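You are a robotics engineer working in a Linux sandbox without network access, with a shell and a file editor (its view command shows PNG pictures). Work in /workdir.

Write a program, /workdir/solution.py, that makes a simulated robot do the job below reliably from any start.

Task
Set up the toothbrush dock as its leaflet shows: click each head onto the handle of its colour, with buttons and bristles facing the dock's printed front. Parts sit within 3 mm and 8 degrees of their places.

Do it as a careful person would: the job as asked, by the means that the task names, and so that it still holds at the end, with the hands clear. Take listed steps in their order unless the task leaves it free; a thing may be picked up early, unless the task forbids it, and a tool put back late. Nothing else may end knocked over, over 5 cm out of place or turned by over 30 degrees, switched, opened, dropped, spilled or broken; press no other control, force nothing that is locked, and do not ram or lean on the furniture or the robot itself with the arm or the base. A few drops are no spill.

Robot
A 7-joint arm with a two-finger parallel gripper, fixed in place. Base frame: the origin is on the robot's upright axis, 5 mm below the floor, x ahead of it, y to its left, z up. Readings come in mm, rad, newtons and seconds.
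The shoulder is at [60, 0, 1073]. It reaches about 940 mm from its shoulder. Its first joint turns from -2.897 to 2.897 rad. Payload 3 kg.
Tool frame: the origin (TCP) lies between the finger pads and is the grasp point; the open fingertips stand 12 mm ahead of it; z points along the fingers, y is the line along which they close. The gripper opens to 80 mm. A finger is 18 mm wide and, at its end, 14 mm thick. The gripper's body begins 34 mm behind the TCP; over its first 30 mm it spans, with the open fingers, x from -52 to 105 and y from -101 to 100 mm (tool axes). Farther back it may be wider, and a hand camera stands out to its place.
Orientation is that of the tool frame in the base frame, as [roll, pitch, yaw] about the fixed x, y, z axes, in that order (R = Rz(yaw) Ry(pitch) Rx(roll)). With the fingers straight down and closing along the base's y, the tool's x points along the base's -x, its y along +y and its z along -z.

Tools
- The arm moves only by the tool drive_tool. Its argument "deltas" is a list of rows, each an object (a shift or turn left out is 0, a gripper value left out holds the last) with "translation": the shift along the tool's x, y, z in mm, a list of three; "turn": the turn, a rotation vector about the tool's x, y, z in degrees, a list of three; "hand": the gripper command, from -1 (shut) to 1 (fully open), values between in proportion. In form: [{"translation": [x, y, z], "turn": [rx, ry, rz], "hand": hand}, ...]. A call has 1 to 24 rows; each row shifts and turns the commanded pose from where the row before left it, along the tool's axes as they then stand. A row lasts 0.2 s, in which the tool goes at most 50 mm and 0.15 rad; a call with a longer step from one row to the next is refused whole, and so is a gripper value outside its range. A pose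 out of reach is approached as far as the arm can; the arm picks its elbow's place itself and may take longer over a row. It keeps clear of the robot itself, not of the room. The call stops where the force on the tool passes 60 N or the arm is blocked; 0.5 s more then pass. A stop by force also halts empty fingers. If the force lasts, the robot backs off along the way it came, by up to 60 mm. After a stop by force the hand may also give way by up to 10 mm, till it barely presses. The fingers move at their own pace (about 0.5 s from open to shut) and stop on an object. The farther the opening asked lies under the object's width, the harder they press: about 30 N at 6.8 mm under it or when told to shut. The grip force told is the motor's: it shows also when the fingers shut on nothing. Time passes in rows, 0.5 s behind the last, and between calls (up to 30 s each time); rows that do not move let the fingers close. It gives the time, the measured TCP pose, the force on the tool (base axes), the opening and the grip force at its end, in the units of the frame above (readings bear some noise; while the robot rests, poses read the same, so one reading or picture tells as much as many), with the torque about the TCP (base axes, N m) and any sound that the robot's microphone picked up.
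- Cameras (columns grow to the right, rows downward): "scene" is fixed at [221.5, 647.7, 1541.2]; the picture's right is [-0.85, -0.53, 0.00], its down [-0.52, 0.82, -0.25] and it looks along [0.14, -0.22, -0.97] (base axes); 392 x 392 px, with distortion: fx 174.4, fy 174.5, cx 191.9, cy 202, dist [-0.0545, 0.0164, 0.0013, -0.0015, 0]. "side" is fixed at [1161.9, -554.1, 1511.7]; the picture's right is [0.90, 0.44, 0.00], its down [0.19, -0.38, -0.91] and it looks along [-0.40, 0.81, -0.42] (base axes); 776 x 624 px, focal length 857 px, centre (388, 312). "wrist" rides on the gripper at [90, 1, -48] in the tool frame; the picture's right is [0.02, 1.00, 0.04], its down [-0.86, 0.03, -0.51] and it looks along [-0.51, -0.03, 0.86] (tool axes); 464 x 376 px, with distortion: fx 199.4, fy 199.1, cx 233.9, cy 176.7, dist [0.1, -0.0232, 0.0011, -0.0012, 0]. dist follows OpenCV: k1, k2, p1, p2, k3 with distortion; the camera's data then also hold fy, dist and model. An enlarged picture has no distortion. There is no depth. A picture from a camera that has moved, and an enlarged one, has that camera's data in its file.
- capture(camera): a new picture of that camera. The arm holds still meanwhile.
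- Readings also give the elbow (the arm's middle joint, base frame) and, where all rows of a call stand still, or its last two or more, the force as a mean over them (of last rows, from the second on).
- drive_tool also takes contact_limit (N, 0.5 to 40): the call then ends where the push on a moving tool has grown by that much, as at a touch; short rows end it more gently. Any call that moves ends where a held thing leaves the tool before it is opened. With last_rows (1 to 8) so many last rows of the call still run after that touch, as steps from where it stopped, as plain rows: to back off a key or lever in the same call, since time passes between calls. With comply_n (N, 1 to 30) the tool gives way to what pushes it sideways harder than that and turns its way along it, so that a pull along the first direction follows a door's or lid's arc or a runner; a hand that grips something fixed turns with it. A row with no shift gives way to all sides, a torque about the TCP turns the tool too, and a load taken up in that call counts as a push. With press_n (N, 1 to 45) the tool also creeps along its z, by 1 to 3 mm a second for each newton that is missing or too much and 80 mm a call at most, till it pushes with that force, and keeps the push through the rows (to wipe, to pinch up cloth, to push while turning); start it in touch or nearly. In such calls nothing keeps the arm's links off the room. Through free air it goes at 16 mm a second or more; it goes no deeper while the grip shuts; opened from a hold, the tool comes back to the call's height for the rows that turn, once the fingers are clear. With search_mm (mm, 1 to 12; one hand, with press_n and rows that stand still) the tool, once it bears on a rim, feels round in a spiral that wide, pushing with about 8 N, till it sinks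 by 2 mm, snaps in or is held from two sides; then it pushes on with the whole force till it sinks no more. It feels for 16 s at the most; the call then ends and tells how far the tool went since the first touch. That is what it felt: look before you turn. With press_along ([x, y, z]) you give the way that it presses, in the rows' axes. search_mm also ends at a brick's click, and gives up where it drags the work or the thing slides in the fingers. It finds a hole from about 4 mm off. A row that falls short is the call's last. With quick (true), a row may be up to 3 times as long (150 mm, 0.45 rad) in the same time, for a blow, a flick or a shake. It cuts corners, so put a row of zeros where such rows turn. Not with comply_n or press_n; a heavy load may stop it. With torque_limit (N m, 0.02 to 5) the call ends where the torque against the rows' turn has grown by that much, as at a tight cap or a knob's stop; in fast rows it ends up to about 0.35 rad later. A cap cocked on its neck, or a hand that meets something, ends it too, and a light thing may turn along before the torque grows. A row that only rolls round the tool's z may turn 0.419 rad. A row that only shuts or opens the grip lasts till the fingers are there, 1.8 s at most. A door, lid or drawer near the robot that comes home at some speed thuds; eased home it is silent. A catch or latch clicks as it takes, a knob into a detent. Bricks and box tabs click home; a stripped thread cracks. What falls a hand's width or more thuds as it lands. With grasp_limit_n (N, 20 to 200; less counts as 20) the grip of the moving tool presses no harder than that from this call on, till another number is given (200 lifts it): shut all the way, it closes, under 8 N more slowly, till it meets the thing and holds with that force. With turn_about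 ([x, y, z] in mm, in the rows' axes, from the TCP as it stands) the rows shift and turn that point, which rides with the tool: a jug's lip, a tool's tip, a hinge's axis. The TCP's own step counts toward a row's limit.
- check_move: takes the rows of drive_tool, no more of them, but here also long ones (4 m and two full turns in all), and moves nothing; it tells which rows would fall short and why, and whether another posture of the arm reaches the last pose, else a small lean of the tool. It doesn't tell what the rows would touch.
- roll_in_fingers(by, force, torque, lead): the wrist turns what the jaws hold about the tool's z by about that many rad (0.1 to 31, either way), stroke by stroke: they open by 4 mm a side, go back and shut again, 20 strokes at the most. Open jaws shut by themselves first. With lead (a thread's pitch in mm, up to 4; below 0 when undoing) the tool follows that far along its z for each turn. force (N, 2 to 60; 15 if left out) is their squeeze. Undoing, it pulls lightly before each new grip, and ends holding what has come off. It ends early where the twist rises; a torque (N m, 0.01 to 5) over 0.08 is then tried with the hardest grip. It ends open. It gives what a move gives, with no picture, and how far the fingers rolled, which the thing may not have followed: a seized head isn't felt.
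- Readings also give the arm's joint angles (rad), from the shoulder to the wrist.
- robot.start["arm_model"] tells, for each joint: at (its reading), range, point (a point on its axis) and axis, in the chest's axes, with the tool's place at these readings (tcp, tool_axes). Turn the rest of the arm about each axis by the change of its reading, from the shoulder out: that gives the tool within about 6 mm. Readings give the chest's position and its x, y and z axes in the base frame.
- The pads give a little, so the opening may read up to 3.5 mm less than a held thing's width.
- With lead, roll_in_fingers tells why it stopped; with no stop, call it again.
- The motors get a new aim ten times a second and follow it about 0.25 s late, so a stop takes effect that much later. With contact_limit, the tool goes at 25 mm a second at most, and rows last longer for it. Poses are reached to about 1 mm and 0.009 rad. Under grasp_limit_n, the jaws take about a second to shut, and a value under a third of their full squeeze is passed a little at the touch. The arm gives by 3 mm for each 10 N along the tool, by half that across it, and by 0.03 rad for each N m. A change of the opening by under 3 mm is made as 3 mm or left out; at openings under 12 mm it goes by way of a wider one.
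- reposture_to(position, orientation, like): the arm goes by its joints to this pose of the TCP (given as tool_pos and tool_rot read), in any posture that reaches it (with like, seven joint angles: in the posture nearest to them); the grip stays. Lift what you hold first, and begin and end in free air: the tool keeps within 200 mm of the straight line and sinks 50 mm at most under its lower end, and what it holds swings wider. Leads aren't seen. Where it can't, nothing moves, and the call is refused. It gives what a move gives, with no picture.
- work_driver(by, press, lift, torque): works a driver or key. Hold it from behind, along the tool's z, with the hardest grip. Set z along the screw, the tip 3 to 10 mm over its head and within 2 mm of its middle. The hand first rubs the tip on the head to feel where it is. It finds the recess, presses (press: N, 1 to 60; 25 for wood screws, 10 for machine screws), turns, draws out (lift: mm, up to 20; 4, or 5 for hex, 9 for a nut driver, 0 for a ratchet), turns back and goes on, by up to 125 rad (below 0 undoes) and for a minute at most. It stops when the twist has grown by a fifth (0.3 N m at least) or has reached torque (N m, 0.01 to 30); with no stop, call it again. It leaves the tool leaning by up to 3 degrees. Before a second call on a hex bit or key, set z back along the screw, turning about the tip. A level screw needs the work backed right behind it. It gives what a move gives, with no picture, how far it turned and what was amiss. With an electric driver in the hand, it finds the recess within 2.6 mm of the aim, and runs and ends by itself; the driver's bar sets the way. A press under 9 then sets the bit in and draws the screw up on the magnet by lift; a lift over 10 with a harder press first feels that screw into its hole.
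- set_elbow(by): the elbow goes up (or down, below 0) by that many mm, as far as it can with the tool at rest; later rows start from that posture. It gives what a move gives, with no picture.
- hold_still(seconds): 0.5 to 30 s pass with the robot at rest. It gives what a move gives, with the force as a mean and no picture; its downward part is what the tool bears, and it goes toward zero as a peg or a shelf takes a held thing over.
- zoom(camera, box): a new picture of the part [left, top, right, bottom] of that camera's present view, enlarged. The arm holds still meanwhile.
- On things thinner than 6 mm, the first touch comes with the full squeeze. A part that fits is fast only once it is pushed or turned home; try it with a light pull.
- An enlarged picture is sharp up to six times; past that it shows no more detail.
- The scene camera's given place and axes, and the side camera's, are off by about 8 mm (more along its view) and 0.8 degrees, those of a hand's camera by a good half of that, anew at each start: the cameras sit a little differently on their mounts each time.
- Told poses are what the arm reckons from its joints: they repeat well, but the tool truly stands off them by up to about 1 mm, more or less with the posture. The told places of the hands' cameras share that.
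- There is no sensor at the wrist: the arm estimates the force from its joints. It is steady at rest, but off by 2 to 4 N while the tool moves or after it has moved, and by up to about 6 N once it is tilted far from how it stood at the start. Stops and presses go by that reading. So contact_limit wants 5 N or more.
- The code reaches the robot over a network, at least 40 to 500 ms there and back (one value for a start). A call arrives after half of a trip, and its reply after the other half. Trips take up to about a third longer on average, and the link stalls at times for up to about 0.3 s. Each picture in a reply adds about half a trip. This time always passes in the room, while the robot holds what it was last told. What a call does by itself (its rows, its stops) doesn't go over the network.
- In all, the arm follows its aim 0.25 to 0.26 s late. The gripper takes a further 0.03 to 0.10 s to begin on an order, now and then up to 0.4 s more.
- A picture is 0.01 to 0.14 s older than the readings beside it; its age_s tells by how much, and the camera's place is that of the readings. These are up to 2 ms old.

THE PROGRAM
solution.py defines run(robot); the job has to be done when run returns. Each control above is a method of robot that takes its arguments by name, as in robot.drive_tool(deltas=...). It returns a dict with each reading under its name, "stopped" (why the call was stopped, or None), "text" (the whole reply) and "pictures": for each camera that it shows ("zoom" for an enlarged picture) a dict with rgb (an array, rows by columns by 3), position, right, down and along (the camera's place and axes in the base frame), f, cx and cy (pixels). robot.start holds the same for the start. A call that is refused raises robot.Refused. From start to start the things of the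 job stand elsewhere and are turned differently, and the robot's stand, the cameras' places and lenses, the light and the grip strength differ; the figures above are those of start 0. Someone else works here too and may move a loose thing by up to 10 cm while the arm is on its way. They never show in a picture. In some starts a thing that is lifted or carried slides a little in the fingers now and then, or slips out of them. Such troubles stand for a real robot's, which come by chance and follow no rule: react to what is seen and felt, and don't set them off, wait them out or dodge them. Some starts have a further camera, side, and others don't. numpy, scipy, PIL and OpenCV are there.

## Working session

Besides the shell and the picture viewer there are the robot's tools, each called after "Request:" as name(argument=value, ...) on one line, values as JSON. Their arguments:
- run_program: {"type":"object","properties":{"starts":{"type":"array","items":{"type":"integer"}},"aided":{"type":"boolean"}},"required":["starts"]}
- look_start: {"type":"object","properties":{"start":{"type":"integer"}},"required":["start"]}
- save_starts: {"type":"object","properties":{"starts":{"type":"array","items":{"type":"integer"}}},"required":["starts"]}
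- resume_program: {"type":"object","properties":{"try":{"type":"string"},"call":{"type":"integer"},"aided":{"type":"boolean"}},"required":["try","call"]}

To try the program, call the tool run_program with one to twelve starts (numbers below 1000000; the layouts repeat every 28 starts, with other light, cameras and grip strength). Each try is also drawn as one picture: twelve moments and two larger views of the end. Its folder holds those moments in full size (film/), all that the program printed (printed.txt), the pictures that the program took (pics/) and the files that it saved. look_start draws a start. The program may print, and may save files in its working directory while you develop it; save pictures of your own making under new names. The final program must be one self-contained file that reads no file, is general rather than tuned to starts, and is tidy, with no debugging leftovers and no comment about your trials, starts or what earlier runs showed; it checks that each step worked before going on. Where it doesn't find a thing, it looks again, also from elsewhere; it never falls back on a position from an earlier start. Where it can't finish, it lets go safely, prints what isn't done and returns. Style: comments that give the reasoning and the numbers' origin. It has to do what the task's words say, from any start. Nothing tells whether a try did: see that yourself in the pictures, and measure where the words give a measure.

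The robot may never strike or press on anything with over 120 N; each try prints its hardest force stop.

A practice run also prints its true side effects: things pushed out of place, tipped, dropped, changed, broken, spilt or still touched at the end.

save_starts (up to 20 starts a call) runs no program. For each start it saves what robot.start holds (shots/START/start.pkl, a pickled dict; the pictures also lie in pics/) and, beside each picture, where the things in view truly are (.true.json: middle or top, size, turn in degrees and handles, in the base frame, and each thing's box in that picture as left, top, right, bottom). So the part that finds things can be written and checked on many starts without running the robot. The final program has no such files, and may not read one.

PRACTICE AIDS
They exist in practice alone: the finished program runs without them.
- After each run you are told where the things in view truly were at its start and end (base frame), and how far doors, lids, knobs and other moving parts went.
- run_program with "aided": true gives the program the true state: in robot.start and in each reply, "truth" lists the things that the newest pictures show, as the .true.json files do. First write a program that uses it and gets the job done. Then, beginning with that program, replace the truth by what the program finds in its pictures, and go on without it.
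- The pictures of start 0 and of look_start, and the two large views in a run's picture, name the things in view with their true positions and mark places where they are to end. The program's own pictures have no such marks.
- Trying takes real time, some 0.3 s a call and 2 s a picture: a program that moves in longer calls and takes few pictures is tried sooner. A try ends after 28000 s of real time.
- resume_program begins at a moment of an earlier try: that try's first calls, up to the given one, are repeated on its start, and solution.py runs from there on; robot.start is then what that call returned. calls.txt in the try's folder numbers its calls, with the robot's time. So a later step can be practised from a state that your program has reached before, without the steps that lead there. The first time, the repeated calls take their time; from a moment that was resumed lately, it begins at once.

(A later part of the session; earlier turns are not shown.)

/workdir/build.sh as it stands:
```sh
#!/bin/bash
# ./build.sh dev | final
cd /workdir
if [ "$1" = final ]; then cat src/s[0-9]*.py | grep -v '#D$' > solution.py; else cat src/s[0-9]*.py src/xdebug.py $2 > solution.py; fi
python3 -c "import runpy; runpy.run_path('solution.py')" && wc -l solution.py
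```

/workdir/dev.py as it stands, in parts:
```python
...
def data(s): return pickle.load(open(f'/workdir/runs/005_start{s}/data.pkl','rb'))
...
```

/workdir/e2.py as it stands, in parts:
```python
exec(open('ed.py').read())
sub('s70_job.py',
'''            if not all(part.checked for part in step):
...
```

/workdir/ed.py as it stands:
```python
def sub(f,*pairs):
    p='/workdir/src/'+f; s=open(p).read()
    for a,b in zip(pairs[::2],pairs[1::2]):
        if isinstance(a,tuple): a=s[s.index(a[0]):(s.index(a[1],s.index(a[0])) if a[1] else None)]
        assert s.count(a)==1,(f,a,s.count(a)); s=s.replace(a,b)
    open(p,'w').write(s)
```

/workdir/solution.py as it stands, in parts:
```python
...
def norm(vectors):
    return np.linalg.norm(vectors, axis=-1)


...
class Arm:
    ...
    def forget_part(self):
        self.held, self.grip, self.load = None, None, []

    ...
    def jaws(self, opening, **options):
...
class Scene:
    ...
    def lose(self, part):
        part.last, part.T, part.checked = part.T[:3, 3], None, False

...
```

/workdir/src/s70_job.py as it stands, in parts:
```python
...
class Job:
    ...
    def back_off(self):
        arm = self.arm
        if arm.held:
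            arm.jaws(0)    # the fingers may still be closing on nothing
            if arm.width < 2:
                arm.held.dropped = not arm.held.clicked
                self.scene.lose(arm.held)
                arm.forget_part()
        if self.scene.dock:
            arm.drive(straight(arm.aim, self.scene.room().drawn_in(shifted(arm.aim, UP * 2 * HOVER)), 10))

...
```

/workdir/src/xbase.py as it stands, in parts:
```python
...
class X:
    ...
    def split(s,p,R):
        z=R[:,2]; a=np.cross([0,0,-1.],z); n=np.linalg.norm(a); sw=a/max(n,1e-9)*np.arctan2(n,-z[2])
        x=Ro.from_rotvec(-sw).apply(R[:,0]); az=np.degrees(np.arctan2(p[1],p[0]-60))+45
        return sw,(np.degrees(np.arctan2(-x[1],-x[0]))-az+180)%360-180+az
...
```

```bash
cd /workdir && python3 - <<'E'
import pickle,glob,collections
for f in sorted(glob.glob('runs/0[2-4]*/data.pkl')):
    try: D=pickle.load(open(f,'rb'))
    except Exception as e: continue
    if 'q' not in D: continue
    w=[q[5] for q in D['q'] if len(q)>5 and q[5]<2.5]
    if len(w)>10: print(f[5:16],sorted(collections.Counter(w).items()))
D=pickle.load(open('runs/044_start31/data.pkl','rb'))
print([(q[0],q[5]) for q in D['q'] if q[0]<290][::8])
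E
cat src/s50_plan.py; grep -n "def find_held" -A32 src/*.py | cut -d- -f3- | head -50
```

```text
024_start68 [(0.0, 20)]
025_start29 [(0.0, 311)]
025_start32 [(0.0, 231), (0.4, 21)]
026_start30 [(0.0, 120), (0.6, 32)]
026_start33 [(0.0, 89)]
026_start36 [(0.0, 101)]
026_start38 [(0.0, 122)]
027_start56 [(0.0, 117)]
027_start59 [(0.0, 123)]
027_start62 [(0.0, 88), (0.7, 49)]
027_start63 [(0.0, 109)]
028_start34 [(0.0, 49)]
030_start34 [(0.0, 120)]
030_start57 [(0.0, 140)]
030_start60 [(0.0, 229)]
030_start65 [(0.0, 37)]
031_start58 [(0.0, 642)]
031_start89 [(0.0, 16)]
031_start91 [(0.0, 38)]
031_start93 [(0.0, 19)]
032_start89 [(0.0, 19)]
032_start91 [(0.0, 19)]
033_start89 [(0.0, 704)]
037_start44 [(0.0, 77)]
037_start45 [(0.0, 35)]
037_start70 [(0.0, 68)]
038_start43 [(0.0, 131)]
038_start45 [(0.0, 38)]
038_start72 [(0.0, 112)]
038_start97 [(0.0, 77)]
039_start43 [(0.0, 20)]
041_start18 [(0.0, 45)]
041_start47 [(0.0, 17)]
042_start31 [(0.0, 29)]
043_start31 [(0.0, 36)]
044_start31 [(0.0, 55), (0.2, 12), (2.1, 10)]
[(1, 10.6), (16, 10.6), (30, 10.6), (43, 8.9), (57, 8.9), (72, 8.8), (87, 8.8), (100, 8.8), (113, 8.8), (126, 8.7), (140, 4.5), (153, 4.5), (167, 4.5), (180, 3.6), (195, 3.6), (210, 3.6), (222, 3.5), (236, 3.5), (248, 2.1), (262, 0.2), (276, 0.0), (288, 0.0)]
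# ----------------------------------------------------------------------------
# Planning: how to hold a part, and which way to take it
# ----------------------------------------------------------------------------

# The hand as boxes (low and high corner) in the tool's axes: the underside, the body, the
# box at its back, the camera with its bracket, the flange. From the told spans and pictures.
HAND = np.array([[(-21, -101, -44), (21, 101, -34)], [(-32, -101, -150), (32, 101, -44)],
                 [(-52, -17, -85), (-30, 17, -39)], [(30, -18, -85), (112, 18, -39)],
                 [(-46, -46, -215), (46, 46, -100)]])
PADS = np.array([0.0, 0.0, 3.0])    # the pads' middle, from the TCP
TOUCH = 14.0    # N: well over the force reading's error, and harmless to any part
HOVER = 45.0    # this far over a grip the hand stops to look, and a part is out of any seat
NO_MOVE = (np.inf, None, None)    # a move is (cost, grip, place)
REGRIP = 2.0    # the cost of a second grip; passing something at 10 mm costs as much


def fingers(opening):
    """Boxes of both fingers: the tip with its pad, the shank, the root."""
    one = np.array([[(-9, 0, -6), (9, 15, 12)], [(-10, 8, -12), (10, 19, -6)],
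                    [(-10, 8, -18), (10, 23, -12)], [(-11, 8, -34), (11, 26.5, -18)]])
    return np.r_[one + (0, opening / 2, 0), -(one + (0, opening / 2, 0)) * (1, 1, -1)]


def gap(boxes, points, most=25):
    """The least distance from points to boxes, counted up to `most`; under 0 for a point inside."""
    points = points[np.all((points > boxes.min((0, 1)) - most) & (points < boxes.max((0, 1)) + most), 1)]
    for a, b in boxes:
        over = abs(points - (a + b) / 2) - abs(b - a) / 2
        over = over[over.max(1) < most]
        most = np.min(norm(np.maximum(over, 0)) + np.minimum(over.max(1), 0), initial=most)
    return most


def lowest(boxes, T):
    """The height of each box's lowest corner."""
    return T[2, 3] + np.minimum(boxes[:, 0] * T[2, :3], boxes[:, 1] * T[2, :3]).sum(1)


@dataclasses.dataclass(eq=False)
class Grip:
    approach: np.ndarray  # the hand's pose in the part's frame as the fingers close
    T: np.ndarray         # the same, once the pads have turned the part square
    width: float          # of the part, between the pads
    opening: float        # to come in with
    cost: float
    rough: bool = False   # good enough to set the part down on the flat, but not to seat it

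    @property
    def rights(self):
        """Whether the part can be stood up with it; the hand may hang a little over the dock's edge."""
        return lowest(HAND, self.T).min() > -5 and lowest(fingers(self.opening), self.T).min() > 2

    def over_ground(self, T):
        """The part's pose T, raised at need so that the fingertips keep 4 mm over the level z = 0."""
        return shifted(T, UP * max(4 - lowest(fingers(self.opening), T @ self.T).min(), 0))


class Room:
    """What the hand has to keep clear of: the counter, known bodies and the clutter's points."""

    def __init__(self, arm, counter, bodies, clutter):
        self.arm, self.counter, self.clutter = arm, counter, clutter
        self.cloud = np.concatenate([body.cloud() for body in bodies])
        self.coarse = np.r_[self.cloud[::20], clutter]

    def plan_view(self, level):
        """A search tree of all that is known to stand higher than this level, seen from above."""
        return cKDTree(self.cloud[self.cloud[:, 2] > level + 2, :2])

    def clearance(self, T, opening, load=(), rough=0):
        """Free mm round the hand and the boxes of what it holds, counted up to 25.

        rough: the height allowed for flat things on the counter, which are not mapped."""
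        if any(shift_of(block, T, 150) < 50 for block in self.arm.blocks):
            return 0
        boxes, wrist = np.array([*HAND, *fingers(opening), *load]), self.arm.wrist(T)[0]
        lows = lowest(boxes, T)
        known, clutter = (points[(points[:, 2] > lows.min() - 25) & (abs(points[:, 0] - T[0, 3]) < 250)
                                 & (abs(points[:, 1] - T[1, 3]) < 250)] for points in (self.cloud, self.clutter))
        # The wrist's two joints make a lump of about 80 mm round their centre.
        unsure = min(gap(boxes, carry(inverse(T), clutter), 50),
                     np.min(norm(self.coarse - wrist), initial=wrist[2] - self.counter) - 80)
        return min(gap(boxes, carry(inverse(T), known)), unsure / 2,    # clutter is known less well
                   (lows.min() - self.counter - rough) * 2, (lows[:len(HAND)].min() - self.counter - 8) / 2)

    def risk(self, T, opening, rise=HOVER):
        """The cost of bringing the hand straight down to T; infinite if it cannot be done."""
        spare = min(self.arm.spare(T), self.arm.spare(shifted(T, rise * UP)))
        clear = 25
        for height in (0, 20, 45, 80):
            if spare < 2 or clear < 2:
                return np.inf
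            clear = min(clear, self.clearance(shifted(T, height * UP), opening))
        return 20 / clear + 10 / spare if clear >= 2 else np.inf

    def drawn_in(self, T, least=0):
        """T moved toward the robot by at least so many mm, and until it is within reach."""
        inward = unit((self.arm.shoulder - T[:3, 3]) * [1, 1, 0])
        pulls = (pull for pull in range(least, 300, 5) if self.arm.slack(shifted(T, inward * pull)) >= 0)
        return shifted(T, inward * next(pulls, least))

    def route(self, goal):
        """Poses that take the hand up, across and down to the goal, as low as is safe."""
        start, opening, load = self.arm.aim, self.arm.width, self.arm.load
        best = (np.inf, None)
        # Bowing toward the robot may take a part out over the floor, so that is the dearer way.
        for cost, rise, bow in sorted((rise + bow * (2 if load else 1), rise, bow)
                                      for rise in range(0, 250, 20) for bow in (0, 50, 100)):
            if cost >= best[0]:
                break
            level = max(start[2, 3], goal[2, 3]) + rise
            one, other = (shifted(T, (level - T[2, 3]) * UP) for T in (start, goal))
            across = self.arm.between(one, other)
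            poses = []
            for leg in (straight(start, one, 20), across, straight(other, goal, 20)):
                for k, T in enumerate(leg):
                    poses.append(self.drawn_in(T, min(bow, 20 * (k + 1), 20 * (len(leg) - 1 - k)) * (leg is across)))
                    # Straight up and down was checked when the grip was chosen.
                    if cost < best[0] and (leg is across or np.any(poses[-1] != T)):
                        cost += max(20 - self.clearance(poses[-1], opening, load, 25), 0) ** 3 / 10
                        cost += max(-self.arm.spare(poses[-1]), 0)
                poses.append(poses[-1])    # a pause, or the lagging arm would cut the corner
            best = min(best, (cost, poses), key=lambda way: way[0])
        return best[1]

    def options(self, grips, places, rise=HOVER):
        """(cost, grip) of the grips that are free with the part at one of these places, best first."""
        costs = ((grip.cost + self.risk(T @ grip.approach, grip.opening, rise), grip) for T in places for grip in grips)
        return sorted((option for option in costs if option[0] < np.inf), key=lambda option: option[0])

    def best_move(self, options, places, rise=HOVER):
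        best = NO_MOVE
        for (cost, grip), T in itertools.product(options, places):
            if cost + 1 < best[0]:    # no risk is much under 1
                move = (cost + self.risk(T @ grip.T, grip.opening, rise), grip, T)
                best = min(best, move, key=lambda move: move[0])
        return best

    def regrip(self, taking, giving, rests, best=NO_MOVE):
        """(cost, grip, rest) of a move to one of the rests from which one of the `giving` grips
        can take the part on, if that beats the best move so far."""
        for rest in rests if taking and giving else ():
            if best[0] < taking[0][0] + giving[0][0] + REGRIP + 2.5:
                break
            cost, grip, _ = self.best_move(taking[:12], [rest])
            if cost + giving[0][0] + REGRIP < best[0]:
                cost += REGRIP + self.best_move(giving[:8], [rest])[0]
                best = min(best, (cost, grip, rest), key=lambda move: move[0])
        return best


src/s37_depth.py:230:def find_held(part, view, others, tool, slides, wobbly):
    """The part as it sits in the fingers, from where it is expected.

    One view hardly tells a slide from a swing round the pads. A part that hangs under them
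    has no cause to swing, so a swing has to fit the picture much better to be believed."""
    pads = standing(carry(tool, PADS), heading(tool[:3, 1]) - 90)
    view = copy.copy(view)
    view.benefit = 0 if wobbly else 0.45    # broad sides, seen at a glancing angle, mirror what is behind
    best = (grip_score(part, [view], others) - 0.08, part)    # a fit that is clearly worse has gone astray
    few, many = (-2.5, 0, 2.5) if wobbly else [0], range(-24, 25, 4)
    # Ever wider searches, each with the gain that it has to bring and the score that ends the search.
    for cants, swings, drops, reach, gain, enough in ((few, [0], [0], 1, 0, 1.25),
                                                      (few, [0], [0], 3, 0, 1.1),
                                                      (many if wobbly else few, [0], slides, 3, 0.12, 0.7),
                                                      ((-2.5, 0, 2.5), many, slides, 3, 0.35, 0)):
        free = len(cants) > 1
        spread = (0.7, 0.7, 1.2 if len(slides) > 1 else 0.4, 0.05 * free, 0.06 * free, 0.02, 0)
        cant = np.degrees(untwist(inverse(pads) @ best[1].T @ inverse(part.T) @ pads)[3])    # as found so far
        trials = [part.moved(pads @ turn('xy', angles) @ pose(-drop * UP) @ inverse(pads) @ part.T)
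                  for *angles, drop in itertools.product(np.add(cants, cant), swings, drops)]
        score, found = best_fit(trials, [view], others, spread, reach, pads, grip_score)
        best = max(best, (score - gain, found), key=lambda found: found[0])
        if best[0] > enough:
            break
    return best[1]
```

```bash
cd /workdir && python3 - <<'E'
import pickle
D=pickle.load(open('runs/044_start31/data.pkl','rb'))
for q in D['pics'][:4]:
    print(q[0],[(t['centre'],t.get('tilt')) for t in q[4] if t['name']=='yellow brush head'])
E
python3 - <<'E'
exec(open('/workdir/ed.py').read())
sub('s70_job.py', """            if arm.width < 2:
                arm.held.dropped = not arm.held.clicked
                self.scene.lose(arm.held)
                arm.forget_part()
""", """            if arm.width < 2:
                arm.held.dropped = not arm.held.clicked
                self.scene.lose(arm.held)
                arm.forget_part()
                arm.jaws(12)    # the pads give so much that a thin edge might still be pinched
""")
E
./build.sh final; grep -n "note(\|DEBUG\|#D" solution.py; awk 'length>120' solution.py | wc -l; python3 -m pyflakes solution.py 2>&1 | head; python3 - <<'E'
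import ast,re
s=open('/workdir/solution.py').read()
for n in ast.walk(ast.parse(s)):
    if isinstance(n,(ast.FunctionDef,ast.ClassDef)) and len(re.findall(r'\b'+n.name+r'\b',s))<2: print('unused',n.name)
E
head -60 solution.py
```

```text
2 [([560.0, 189.0, 834.0], 71), ([710.0, 177.0, 877.0], 0)]
4 [([560.0, 189.0, 834.0], 71), ([710.0, 177.0, 877.0], 0)]
7 [([560.0, 189.0, 834.0], 71), ([710.0, 177.0, 877.0], 0)]
9 [([560.0, 189.0, 834.0], 71), ([710.0, 177.0, 877.0], 0)]
2119 solution.py
0
python3.13: No module named pyflakes
"""Sets up the toothbrush dock in the order of its leaflet.

    2. the two yellow spare heads onto their pegs, bristles to the front
    3. the clear cover over them
    4. toothpaste, floss and cup into their holders
    5. each handle into the socket of its colour, buttons to the front
    6. each coloured head clicked onto its handle, bristles to the front

All measuring is done with the hand camera, by fitting models of the parts to the edges in its
pictures. The dock serves to calibrate that camera, and sidesteps of it give a relief of whatever
else stands on the counter. The seats have under a millimetre of play, so each part is measured
again in the fingers, in one picture with its seat, and is then lowered by feel. Every step of the
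leaflet is inspected before the next begins. A part that has been moved, or has slipped out of the
fingers, is looked for, stood up if it lies, and placed anew.

Lengths are in mm, forces in N and angles in degrees, unless a comment says rad.
"""

import contextlib
import copy
import dataclasses
import functools
import itertools

import cv2
import numpy as np
from scipy.spatial import cKDTree
from scipy.spatial.transform import Rotation

UP = np.array([0.0, 0.0, 1.0])
NOTHING = np.zeros((0, 3))    # an empty cloud of points


# ----------------------------------------------------------------------------
# Poses: 4 x 4 matrices, in mm
# ----------------------------------------------------------------------------

def pose(place=(0, 0, 0), axes=None):
    T = np.eye(4)
    T[:3, 3] = place
    if axes is not None:
        T[:3, :3] = axes
    return T


def turn(axis, degrees):
    return pose(axes=Rotation.from_euler(axis, degrees, degrees=True).as_matrix())


def standing(place, yaw):
    return pose(place) @ turn('z', yaw)


def twist(six):
    """The pose given by a shift and a rotation vector."""
    return pose(six[:3], Rotation.from_rotvec(six[3:6]).as_matrix())


def untwist(T):
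    return np.r_[T[:3, 3], Rotation.from_matrix(T[:3, :3]).as_rotvec()]
```

Request:
run_program(starts=[22,23,24,25,26,27])

```text
start 22: the program ran to its end; ended at 1078 s after 517 calls; force stops 0; side effects: none; picture: runs/045_start22/film.png
truly, at the start (base frame, mm): toothbrush dock middle [615.0, 374.0, 836.0], turned -51.0 degrees; teal toothbrush handle middle [400.0, 673.0, 890.0], turned -18.0 degrees; pink toothbrush handle middle [359.0, 722.0, 890.0], turned -120.0 degrees; yellow brush head middle [337.0, 580.0, 850.0], turned -91.0 degrees; yellow brush head middle [341.0, 547.0, 850.0], turned -136.0 degrees; clear brush cover middle [435.0, 609.0, 858.0], turned 0.0 degrees; floss box middle [390.0, 539.0, 839.0], turned 108.0 degrees; toothpaste tube middle [425.0, 485.0, 873.0], turned -50.0 degrees; rinse cup middle [480.0, 544.0, 853.0], turned -7.0 degrees; teal brush head middle [287.0, 656.0, 850.0], turned 161.0 degrees; pink brush head middle [318.0, 629.0, 850.0], turned 26.0 degrees; toothbrush dock leaflet middle [877.0, 43.0, 945.0], turned -48.0 degrees
truly, at the end (base frame, mm): toothbrush dock middle [615.0, 374.0, 836.0], turned -51.0 degrees; teal toothbrush handle middle [593.0, 415.0, 906.0], turned -53.0 degrees; pink toothbrush handle middle [628.0, 372.0, 906.0], turned -54.0 degrees; yellow brush head middle [673.0, 337.0, 875.0], turned -50.0 degrees; yellow brush head middle [688.0, 318.0, 875.0], turned -52.0 degrees; clear brush cover middle [683.0, 328.0, 874.0], turned -52.0 degrees; floss box middle [628.0, 304.0, 855.0], turned 129.0 degrees; toothpaste tube middle [679.0, 259.0, 890.0], turned 129.0 degrees; rinse cup middle [543.0, 462.0, 869.0], turned 0.0 degrees; teal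 brush head middle [592.0, 415.0, 991.0], turned -49.0 degrees; pink brush head middle [628.0, 371.0, 991.0], turned -50.0 degrees; print key middle [782.0, 461.0, 856.0], slid to -0.0 (shut 0.0, open 2.0); next name key middle [764.0, 490.0, 856.0], slid to -0.0 (shut 0.0, open 2.0); printer power key middle [746.0, 519.0, 856.0], slid to -0.0 (shut 0.0, open 2.0); teaspoon middle [677.0, 539.0, 819.0], turned 46.0 degrees; label printer middle [821.0, 504.0, 834.0], turned -59.0 degrees
truly, parts that move: print key slides from 0 (shut) to 2 (open) mm: -0 at the start, -0 to -0 on the way, -0 at the end; next name key slides from 0 (shut) to 2 (open) mm: -0 at the start, -0 to -0 on the way, -0 at the end; printer power key slides from 0 (shut) to 2 (open) mm: -0 at the start, -0 to -0 on the way, -0 at the end; scale tare button slides from 0 (shut) to 2 (open) mm: -0 at the start, -0 to -0 on the way, -0 at the end; left drawer slides from 0 (shut) to 340 (open) mm: 0 at the start, 0 to 0 on the way, 0 at the end

start 23: the program ran to its end; ended at 1116 s after 633 calls; force stops 0; side effects: none; picture: runs/045_start23/film.png
truly, at the start (base frame, mm): toothbrush dock middle [590.0, 523.0, 839.0], turned -46.0 degrees; teal toothbrush handle middle [330.0, 793.0, 888.0], turned 161.0 degrees; pink toothbrush handle middle [293.0, 838.0, 888.0], turned -122.0 degrees; yellow brush head middle [271.0, 702.0, 852.0], turned -71.0 degrees; yellow brush head middle [311.0, 694.0, 852.0], turned -115.0 degrees; clear brush cover middle [352.0, 744.0, 859.0], turned 18.0 degrees; floss box middle [305.0, 661.0, 841.0], turned 10.0 degrees; toothpaste tube middle [350.0, 621.0, 873.0], turned 7.0 degrees; rinse cup middle [423.0, 681.0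, 855.0], turned -77.0 degrees; teal brush head middle [227.0, 748.0, 852.0], turned 8.0 degrees; pink brush head middle [199.0, 775.0, 852.0], turned 141.0 degrees
truly, at the end (base frame, mm): toothbrush dock middle [590.0, 522.0, 839.0], turned -46.0 degrees; teal toothbrush handle middle [567.0, 558.0, 903.0], turned -47.0 degrees; pink toothbrush handle middle [603.0, 522.0, 903.0], turned -46.0 degrees; yellow brush head middle [646.0, 494.0, 874.0], turned -46.0 degrees; yellow brush head middle [662.0, 478.0, 874.0], turned -46.0 degrees; clear brush cover middle [655.0, 487.0, 874.0], turned -46.0 degrees; floss box middle [608.0, 460.0, 856.0], turned -46.0 degrees; toothpaste tube middle [657.0, 422.0, 888.0], turned 134.0 degrees; rinse cup middle [517.0, 598.0, 869.0], turned -42.0 degrees; teal brush head middle [566.0, 558.0, 981.0], turned -46.0 degrees; pink brush head middle [603.0, 522.0, 981.0], turned -47.0 degrees; next name key middle [726.0, 617.0, 861.0], slid to -0.0 (shut 0.0, open 2.0); print key middle [750.0, 593.0, 861.0], slid to -0.0 (shut 0.0, open 2.0); printer power key middle [702.0, 641.0, 861.0], slid to -0.0 (shut 0.0, open 2.0); label printer middle [778.0, 644.0, 839.0], turned -45.0 degrees; tape cover middle [796.0, 687.0, 861.0], turned to -0.0 degrees (shut 0.0, open 115.0)
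truly, parts that move: printer power key slides from 0 (shut) to 2 (open) mm: -0 at the start, -0 to -0 on the way, -0 at the end; next name key slides from 0 (shut) to 2 (open) mm: -0 at the start, -0 to -0 on the way, -0 at the end; scale tare button slides from 0 (shut) to 2 (open) mm: -0 at the start, -0 to -0 on the way, -0 at the end; print key slides from 0 (shut) to 2 (open) mm: -0 at the start, -0 to -0 on the way, -0 at the end; left drawer slides from 0 (shut) to 340 (open) mm: 0 at the start, 0 to 0 on the way, 0 at the end; tape cover turns from 0 (shut) to 115 (open) degrees: -0 at the start, -0 to -0 on the way, -0 at the end

start 24: the program ran to its end; ended at 1115 s after 581 calls; force stops 1, the hardest at 60 N; side effects: none; picture: runs/045_start24/film.png
truly, at the start (base frame, mm): toothbrush dock middle [498.0, 560.0, 838.0], turned -42.0 degrees; teal toothbrush handle middle [189.0, 760.0, 892.0], turned -81.0 degrees; pink toothbrush handle middle [138.0, 798.0, 892.0], turned -102.0 degrees; yellow brush head middle [129.0, 687.0, 853.0], turned 39.0 degrees; yellow brush head middle [162.0, 626.0, 853.0], turned -114.0 degrees; clear brush cover middle [232.0, 697.0, 861.0], turned -67.0 degrees; floss box middle [217.0, 596.0, 841.0], turned 117.0 degrees; toothpaste tube middle [258.0, 584.0, 876.0], turned 109.0 degrees; rinse cup middle [294.0, 642.0, 856.0], turned 40.0 degrees; teal brush head middle [117.0, 651.0, 853.0], turned -71.0 degrees; pink brush head middle [59.0, 700.0, 853.0], turned 175.0 degrees
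truly, at the end (base frame, mm): toothbrush dock middle [498.0, 560.0, 838.0], turned -42.0 degrees; teal toothbrush handle middle [470.0, 597.0, 909.0], turned -43.0 degrees; pink toothbrush handle middle [512.0, 560.0, 909.0], turned -44.0 degrees; yellow brush head middle [580.0, 516.0, 877.0], turned -44.0 degrees; yellow brush head middle [562.0, 533.0, 877.0], turned -43.0 degrees; clear brush cover middle [572.0, 525.0, 877.0], turned 137.0 degrees; floss box middle [522.0, 492.0, 858.0], turned -42.0 degrees; toothpaste tube middle [579.0, 455.0, 892.0], turned -40.0 degrees; rinse cup middle [414.0, 636.0, 872.0], turned 44.0 degrees; teal brush head middle [470.0, 597.0, 993.0], turned -41.0 degrees; pink brush head middle [512.0, 560.0, 993.0], turned -41.0 degrees; print key middle [609.0, 751.0, 859.0], slid to -0.0 (shut 0.0, open 2.0); next name key middle [606.0, 785.0, 859.0], slid to -0.0 (shut 0.0, open 2.0); teaspoon middle [511.0, 787.0, 822.0], turned 103.0 degrees; printer power key middle [604.0, 819.0, 859.0], slid to -0.0 (shut 0.0, open 2.0); tumbler middle [411.0, 821.0, 860.0], turned -1.0 degrees
truly, parts that move: print key slides from 0 (shut) to 2 (open) mm: -0 at the start, -0 to -0 on the way, -0 at the end; left drawer slides from 0 (shut) to 340 (open) mm: 0 at the start, 0 to 0 on the way, 0 at the end; next name key slides from 0 (shut) to 2 (open) mm: -0 at the start, -0 to -0 on the way, -0 at the end; printer power key slides from 0 (shut) to 2 (open) mm: -0 at the start, -0 to -0 on the way, -0 at the end; soap dispenser pump slides from 0 (shut) to 13 (open) mm: -0 at the start, -0 to -0 on the way, -0 at the end; scale tare button slides from 0 (shut) to 2 (open) mm: -0 at the start, -0 to -0 on the way, -0 at the end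; tape cover turns from 0 (shut) to 115 (open) degrees: -0 at the start, -0 to -0 on the way, -0 at the end; thermometer key slides from 0 (shut) to 2 (open) mm: -0 at the start, -0 to -0 on the way, -0 at the end

start 25: the program ran to its end; ended at 866 s after 494 calls; force stops 0; side effects: none; picture: runs/045_start25/film.png
truly, at the start (base frame, mm): toothbrush dock middle [454.0, 372.0, 842.0], turned -28.0 degrees; teal toothbrush handle middle [205.0, 690.0, 895.0], turned -42.0 degrees; pink toothbrush handle middle [154.0, 727.0, 895.0], turned -102.0 degrees; yellow brush head middle [109.0, 627.0, 856.0], turned 17.0 degrees; yellow brush head middle [143.0, 582.0, 856.0], turned -85.0 degrees; clear brush cover middle [256.0, 636.0, 864.0], turned 145.0 degrees; floss box middle [229.0, 534.0, 845.0], turned -174.0 degrees; toothpaste tube middle [273.0, 516.0, 879.0], turned -149.0 degrees; rinse cup middle [324.0, 603.0, 859.0], turned 105.0 degrees; teal brush head middle [97.0, 659.0, 856.0], turned 180.0 degrees; pink brush head middle [169.0, 565.0, 856.0], turned -90.0 degrees; toothbrush tray middle [210.0, 623.0, 829.0], turned -37.0 degrees
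truly, at the end (base frame, mm): toothbrush dock middle [454.0, 372.0, 842.0], turned -29.0 degrees; teal toothbrush handle middle [418.0, 401.0, 912.0], turned -23.0 degrees; pink toothbrush handle middle [467.0, 376.0, 912.0], turned -24.0 degrees; yellow brush head middle [521.0, 361.0, 881.0], turned -29.0 degrees; yellow brush head middle [543.0, 350.0, 881.0], turned -29.0 degrees; clear brush cover middle [533.0, 356.0, 880.0], turned -28.0 degrees; floss box middle [493.0, 312.0, 861.0], turned 151.0 degrees; toothpaste tube middle [556.0, 291.0, 895.0], turned -29.0 degrees; rinse cup middle [354.0, 426.0, 875.0], turned -97.0 degrees; teal brush head middle [418.0, 401.0, 995.0], turned -29.0 degrees; pink brush head middle [466.0, 375.0, 995.0], turned -27.0 degrees; printer power key middle [600.0, 514.0, 863.0], slid to -0.0 (shut 0.0, open 2.0); next name key middle [633.0, 506.0, 863.0], slid to -0.0 (shut 0.0, open 2.0); print key middle [666.0, 499.0, 863.0], slid to -0.0 (shut 0.0, open 2.0); label printer middle [663.0, 557.0, 841.0], turned -12.0 degrees; teaspoon middle [540.0, 588.0, 826.0], turned 68.0 degrees
truly, parts that move: printer power key slides from 0 (shut) to 2 (open) mm: -0 at the start, -0 to -0 on the way, -0 at the end; next name key slides from 0 (shut) to 2 (open) mm: -0 at the start, -0 to -0 on the way, -0 at the end; print key slides from 0 (shut) to 2 (open) mm: -0 at the start, -0 to -0 on the way, -0 at the end; left drawer slides from 0 (shut) to 340 (open) mm: 36.1 at the start, 36.1 to 36.1 on the way, 36.1 at the end; scale tare button slides from 0 (shut) to 2 (open) mm: -0 at the start, -0 to -0 on the way, -0 at the end; tape cover turns from 0 (shut) to 115 (open) degrees: -0 at the start, -0 to -0 on the way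, -0 at the end

start 26: the program ran to its end; ended at 1149 s after 518 calls; force stops 0; side effects: none; picture: runs/045_start26/film.png
truly, at the start (base frame, mm): toothbrush dock middle [551.0, 432.0, 843.0], turned -33.0 degrees; teal toothbrush handle middle [254.0, 695.0, 893.0], turned -119.0 degrees; pink toothbrush handle middle [206.0, 727.0, 893.0], turned -47.0 degrees; yellow brush head middle [239.0, 576.0, 857.0], turned -112.0 degrees; yellow brush head middle [184.0, 608.0, 857.0], turned 24.0 degrees; clear brush cover middle [302.0, 645.0, 864.0], turned -179.0 degrees; floss box middle [291.0, 578.0, 846.0], turned 168.0 degrees; toothpaste tube middle [328.0, 539.0, 878.0], turned 71.0 degrees; rinse cup middle [366.0, 607.0, 859.0], turned -179.0 degrees; teal brush head middle [155.0, 633.0, 857.0], turned 175.0 degrees; pink brush head middle [209.0, 624.0, 857.0], turned -53.0 degrees
truly, at the end (base frame, mm): toothbrush dock middle [552.0, 433.0, 843.0], turned -33.0 degrees; teal toothbrush handle middle [521.0, 464.0, 908.0], turned -36.0 degrees; pink toothbrush handle middle [564.0, 435.0, 908.0], turned -33.0 degrees; yellow brush head middle [631.0, 405.0, 879.0], turned -36.0 degrees; yellow brush head middle [613.0, 417.0, 879.0], turned -36.0 degrees; clear brush cover middle [623.0, 412.0, 879.0], turned 147.0 degrees; floss box middle [583.0, 375.0, 861.0], turned 147.0 degrees; toothpaste tube middle [640.0, 351.0, 893.0], turned -34.0 degrees; rinse cup middle [464.0, 491.0, 874.0], turned 36.0 degrees; teal brush head middle [521.0, 463.0, 985.0], turned -33.0 degrees; pink brush head middle [564.0, 434.0, 985.0], turned -32.0 degrees; printer power key middle [678.0, 604.0, 866.0], slid to -0.0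 (shut 0.0, open 2.0); next name key middle [709.0, 590.0, 866.0], slid to -0.0 (shut 0.0, open 2.0); print key middle [739.0, 575.0, 866.0], slid to -0.0 (shut 0.0, open 2.0); tumbler middle [512.0, 673.0, 866.0], turned -29.0 degrees; label printer middle [749.0, 633.0, 844.0], turned -25.0 degrees
truly, parts that move: scale tare button slides from 0 (shut) to 2 (open) mm: -0 at the start, -0 to -0 on the way, -0 at the end; printer power key slides from 0 (shut) to 2 (open) mm: -0 at the start, -0 to -0 on the way, -0 at the end; left drawer slides from 0 (shut) to 340 (open) mm: 57 at the start, 57 to 57 on the way, 57 at the end; next name key slides from 0 (shut) to 2 (open) mm: -0 at the start, -0 to -0 on the way, -0 at the end; print key slides from 0 (shut) to 2 (open) mm: -0 at the start, -0 to -0 on the way, -0 at the end; thermometer key slides from 0 (shut) to 1 (open) mm: -0 at the start, -0 to -0 on the way, -0 at the end

start 27: the program ran to its end; ended at 1127 s after 564 calls; force stops 1, the hardest at 60 N; side effects: none; picture: runs/045_start27/film.png
truly, at the start (base frame, mm): toothbrush dock middle [531.0, 299.0, 842.0], turned 134.0 degrees; teal toothbrush handle middle [341.0, 633.0, 895.0], turned 69.0 degrees; pink toothbrush handle middle [302.0, 682.0, 895.0], turned -143.0 degrees; yellow brush head middle [203.0, 617.0, 856.0], turned 144.0 degrees; yellow brush head middle [260.0, 541.0, 856.0], turned -76.0 degrees; clear brush cover middle [368.0, 577.0, 864.0], turned -104.0 degrees; floss box middle [323.0, 484.0, 845.0], turned 112.0 degrees; toothpaste tube middle [363.0, 450.0, 879.0], turned 106.0 degrees; rinse cup middle [406.0, 506.0, 859.0], turned 34.0 degrees; teal brush head middle [277.0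, 514.0, 856.0], turned -132.0 degrees; pink brush head middle [218.0, 580.0, 856.0], turned 9.0 degrees
truly, at the end (base frame, mm): toothbrush dock middle [531.0, 299.0, 842.0], turned 133.0 degrees; teal toothbrush handle middle [555.0, 261.0, 911.0], turned 135.0 degrees; pink toothbrush handle middle [518.0, 300.0, 911.0], turned 133.0 degrees; yellow brush head middle [471.0, 330.0, 880.0], turned 131.0 degrees; yellow brush head middle [455.0, 347.0, 880.0], turned 136.0 degrees; clear brush cover middle [462.0, 337.0, 880.0], turned -48.0 degrees; floss box middle [513.0, 367.0, 861.0], turned -47.0 degrees; toothpaste tube middle [459.0, 406.0, 895.0], turned -47.0 degrees; rinse cup middle [608.0, 217.0, 875.0], turned 64.0 degrees; teal brush head middle [555.0, 261.0, 994.0], turned 135.0 degrees; pink brush head middle [518.0, 301.0, 994.0], turned 132.0 degrees; printer power key middle [709.0, 376.0, 863.0], slid to -0.0 (shut 0.0, open 2.0); next name key middle [731.0, 351.0, 863.0], slid to -0.0 (shut 0.0, open 2.0); print key middle [753.0, 325.0, 863.0], slid to -0.0 (shut 0.0, open 2.0); tumbler middle [582.0, 566.0, 862.0], turned -30.0 degrees; label printer middle [785.0, 374.0, 841.0], turned -49.0 degrees
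truly, parts that move: printer power key slides from 0 (shut) to 2 (open) mm: -0 at the start, -0 to -0 on the way, -0 at the end; next name key slides from 0 (shut) to 2 (open) mm: -0 at the start, -0 to -0 on the way, -0 at the end; print key slides from 0 (shut) to 2 (open) mm: -0 at the start, -0 to -0 on the way, -0 at the end; tape cover turns from 0 (shut) to 115 (open) degrees: -0 at the start, -0 to -0 on the way, -0 at the end; scale tare button slides from 0 (shut) to 2 (open) mm: -0 at the start, -0 to -0 on the way, -0 at the end; thermometer key slides from 0 (shut) to 2 (open) mm: -0 at the start, -0 to -0 on the way, -0 at the end; antacid flip lid turns from 0 (shut) to 165 (open) degrees: -0 at the start, -0 to -0 on the way, -0 at the end; soap dispenser pump slides from 0 (shut) to 13 (open) mm: -0 at the start, -0 to -0 on the way, -0 at the end
```

```bash
cd /workdir && cp solution.py final_v3.py && for d in runs/045*; do echo "$d: $(cat $d/printed.txt | head -5)"; done; cat > judge.py <<'E'
import numpy as np
# order: dock, teal handle, pink handle, yellow, yellow, cover, floss, tube, cup, teal head, pink head
SEAT=np.array([(-45,10),(10,10),(64,24),(88,24),(76,24),(62,-33),(128,-22),(-112,0),(-45,10),(10,10)],float)
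OFF=np.array([(0,-.5),(0,-.5),(0,-1.5),(0,-1.5),(0,0),(0,0),(0,0),(0,0),(0,-1.5),(0,-1.5)])
PER=[360,360,360,360,180,180,180,1,360,360]
def judge(name,s):
    r=np.array([[float(x) for x in t.split()] for t in s.split(';')]); d=r[0]; p=r[1:]
    best=None
    for dy in np.arange(-.5,.51,.1):
        a=np.radians(d[3]+dy); R=np.array([[np.cos(a),np.sin(a)],[-np.sin(a),np.cos(a)]]); q=(p[:,:2]-d[:2])@R.T
        if q[2,0]>q[3,0]: q[[2,3]]=q[[3,2]]
        k=(q*(SEAT+OFF)).sum()/((SEAT+OFF)**2).sum(); e=np.linalg.norm(q-k*(SEAT+OFF),axis=1)
        if best is None or e.max()<best[0].max(): best=(e,k)
    e,k=best; y=[abs((a-d[3]+P/2)%P-P/2) if P>1 else 0 for a,P in zip(p[:,3],PER)]
    print(name,'scale %.3f'%k,'max mm %.1f'%e.max(),'max deg %.0f'%max(y),'z/scale',np.round((p[:,2]-d[2])/k))
E
python3 - <<'E'
exec(open('/workdir/judge.py').read())
judge(22,'615 374 836 -51;593 415 906 -53;628 372 906 -54;673 337 875 -50;688 318 875 -52;683 328 874 -52;628 304 855 129;679 259 890 129;543 462 869 0;592 415 991 -49;628 371 991 -50')
judge(23,'590 522 839 -46;567 558 903 -47;603 522 903 -46;646 494 874 -46;662 478 874 -46;655 487 874 -46;608 460 856 -46;657 422 888 134;517 598 869 -42;566 558 981 -46;603 522 981 -47')
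judge(24,'498 560 838 -42;470 597 909 -43;512 560 909 -44;580 516 877 -44;562 533 877 -43;572 525 877 137;522 492 858 -42;579 455 892 -40;414 636 872 44;470 597 993 -41;512 560 993 -41')
judge(25,'454 372 842 -29;418 401 912 -23;467 376 912 -24;521 361 881 -29;543 350 881 -29;533 356 880 -28;493 312 861 151;556 291 895 -29;354 426 875 -97;418 401 995 -29;466 375 995 -27')
judge(26,'552 433 843 -33;521 464 908 -36;564 435 908 -33;631 405 879 -36;613 417 879 -36;623 412 879 147;583 375 861 147;640 351 893 -34;464 491 874 36;521 463 985 -33;564 434 985 -32')
judge(27,'531 299 842 133;555 261 911 135;518 300 911 133;471 330 880 131;455 347 880 136;462 337 880 -48;513 367 861 -47;459 406 895 -47;608 217 875 64;555 261 994 135;518 301 994 132')
E
```

```text
runs/045_start22: 
runs/045_start23: 
runs/045_start24: 
runs/045_start25: 
runs/045_start26: 
runs/045_start27: 
22 scale 1.016 max mm 1.2 max deg 3 z/scale [ 69.  69.  38.  38.  37.  19.  53.  32. 153. 153.]
23 scale 0.930 max mm 1.4 max deg 1 z/scale [ 69.  69.  38.  38.  38.  18.  53.  32. 153. 153.]
24 scale 1.020 max mm 1.1 max deg 2 z/scale [ 70.  70.  38.  38.  38.  20.  53.  33. 152. 152.]
25 scale 1.009 max mm 1.3 max deg 6 z/scale [ 69.  69.  39.  39.  38.  19.  53.  33. 152. 152.]
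26 scale 0.932 max mm 1.1 max deg 3 z/scale [ 70.  70.  39.  39.  39.  19.  54.  33. 152. 152.]
27 scale 0.994 max mm 1.1 max deg 3 z/scale [ 69.  69.  38.  38.  38.  19.  53.  33. 153. 153.]
```

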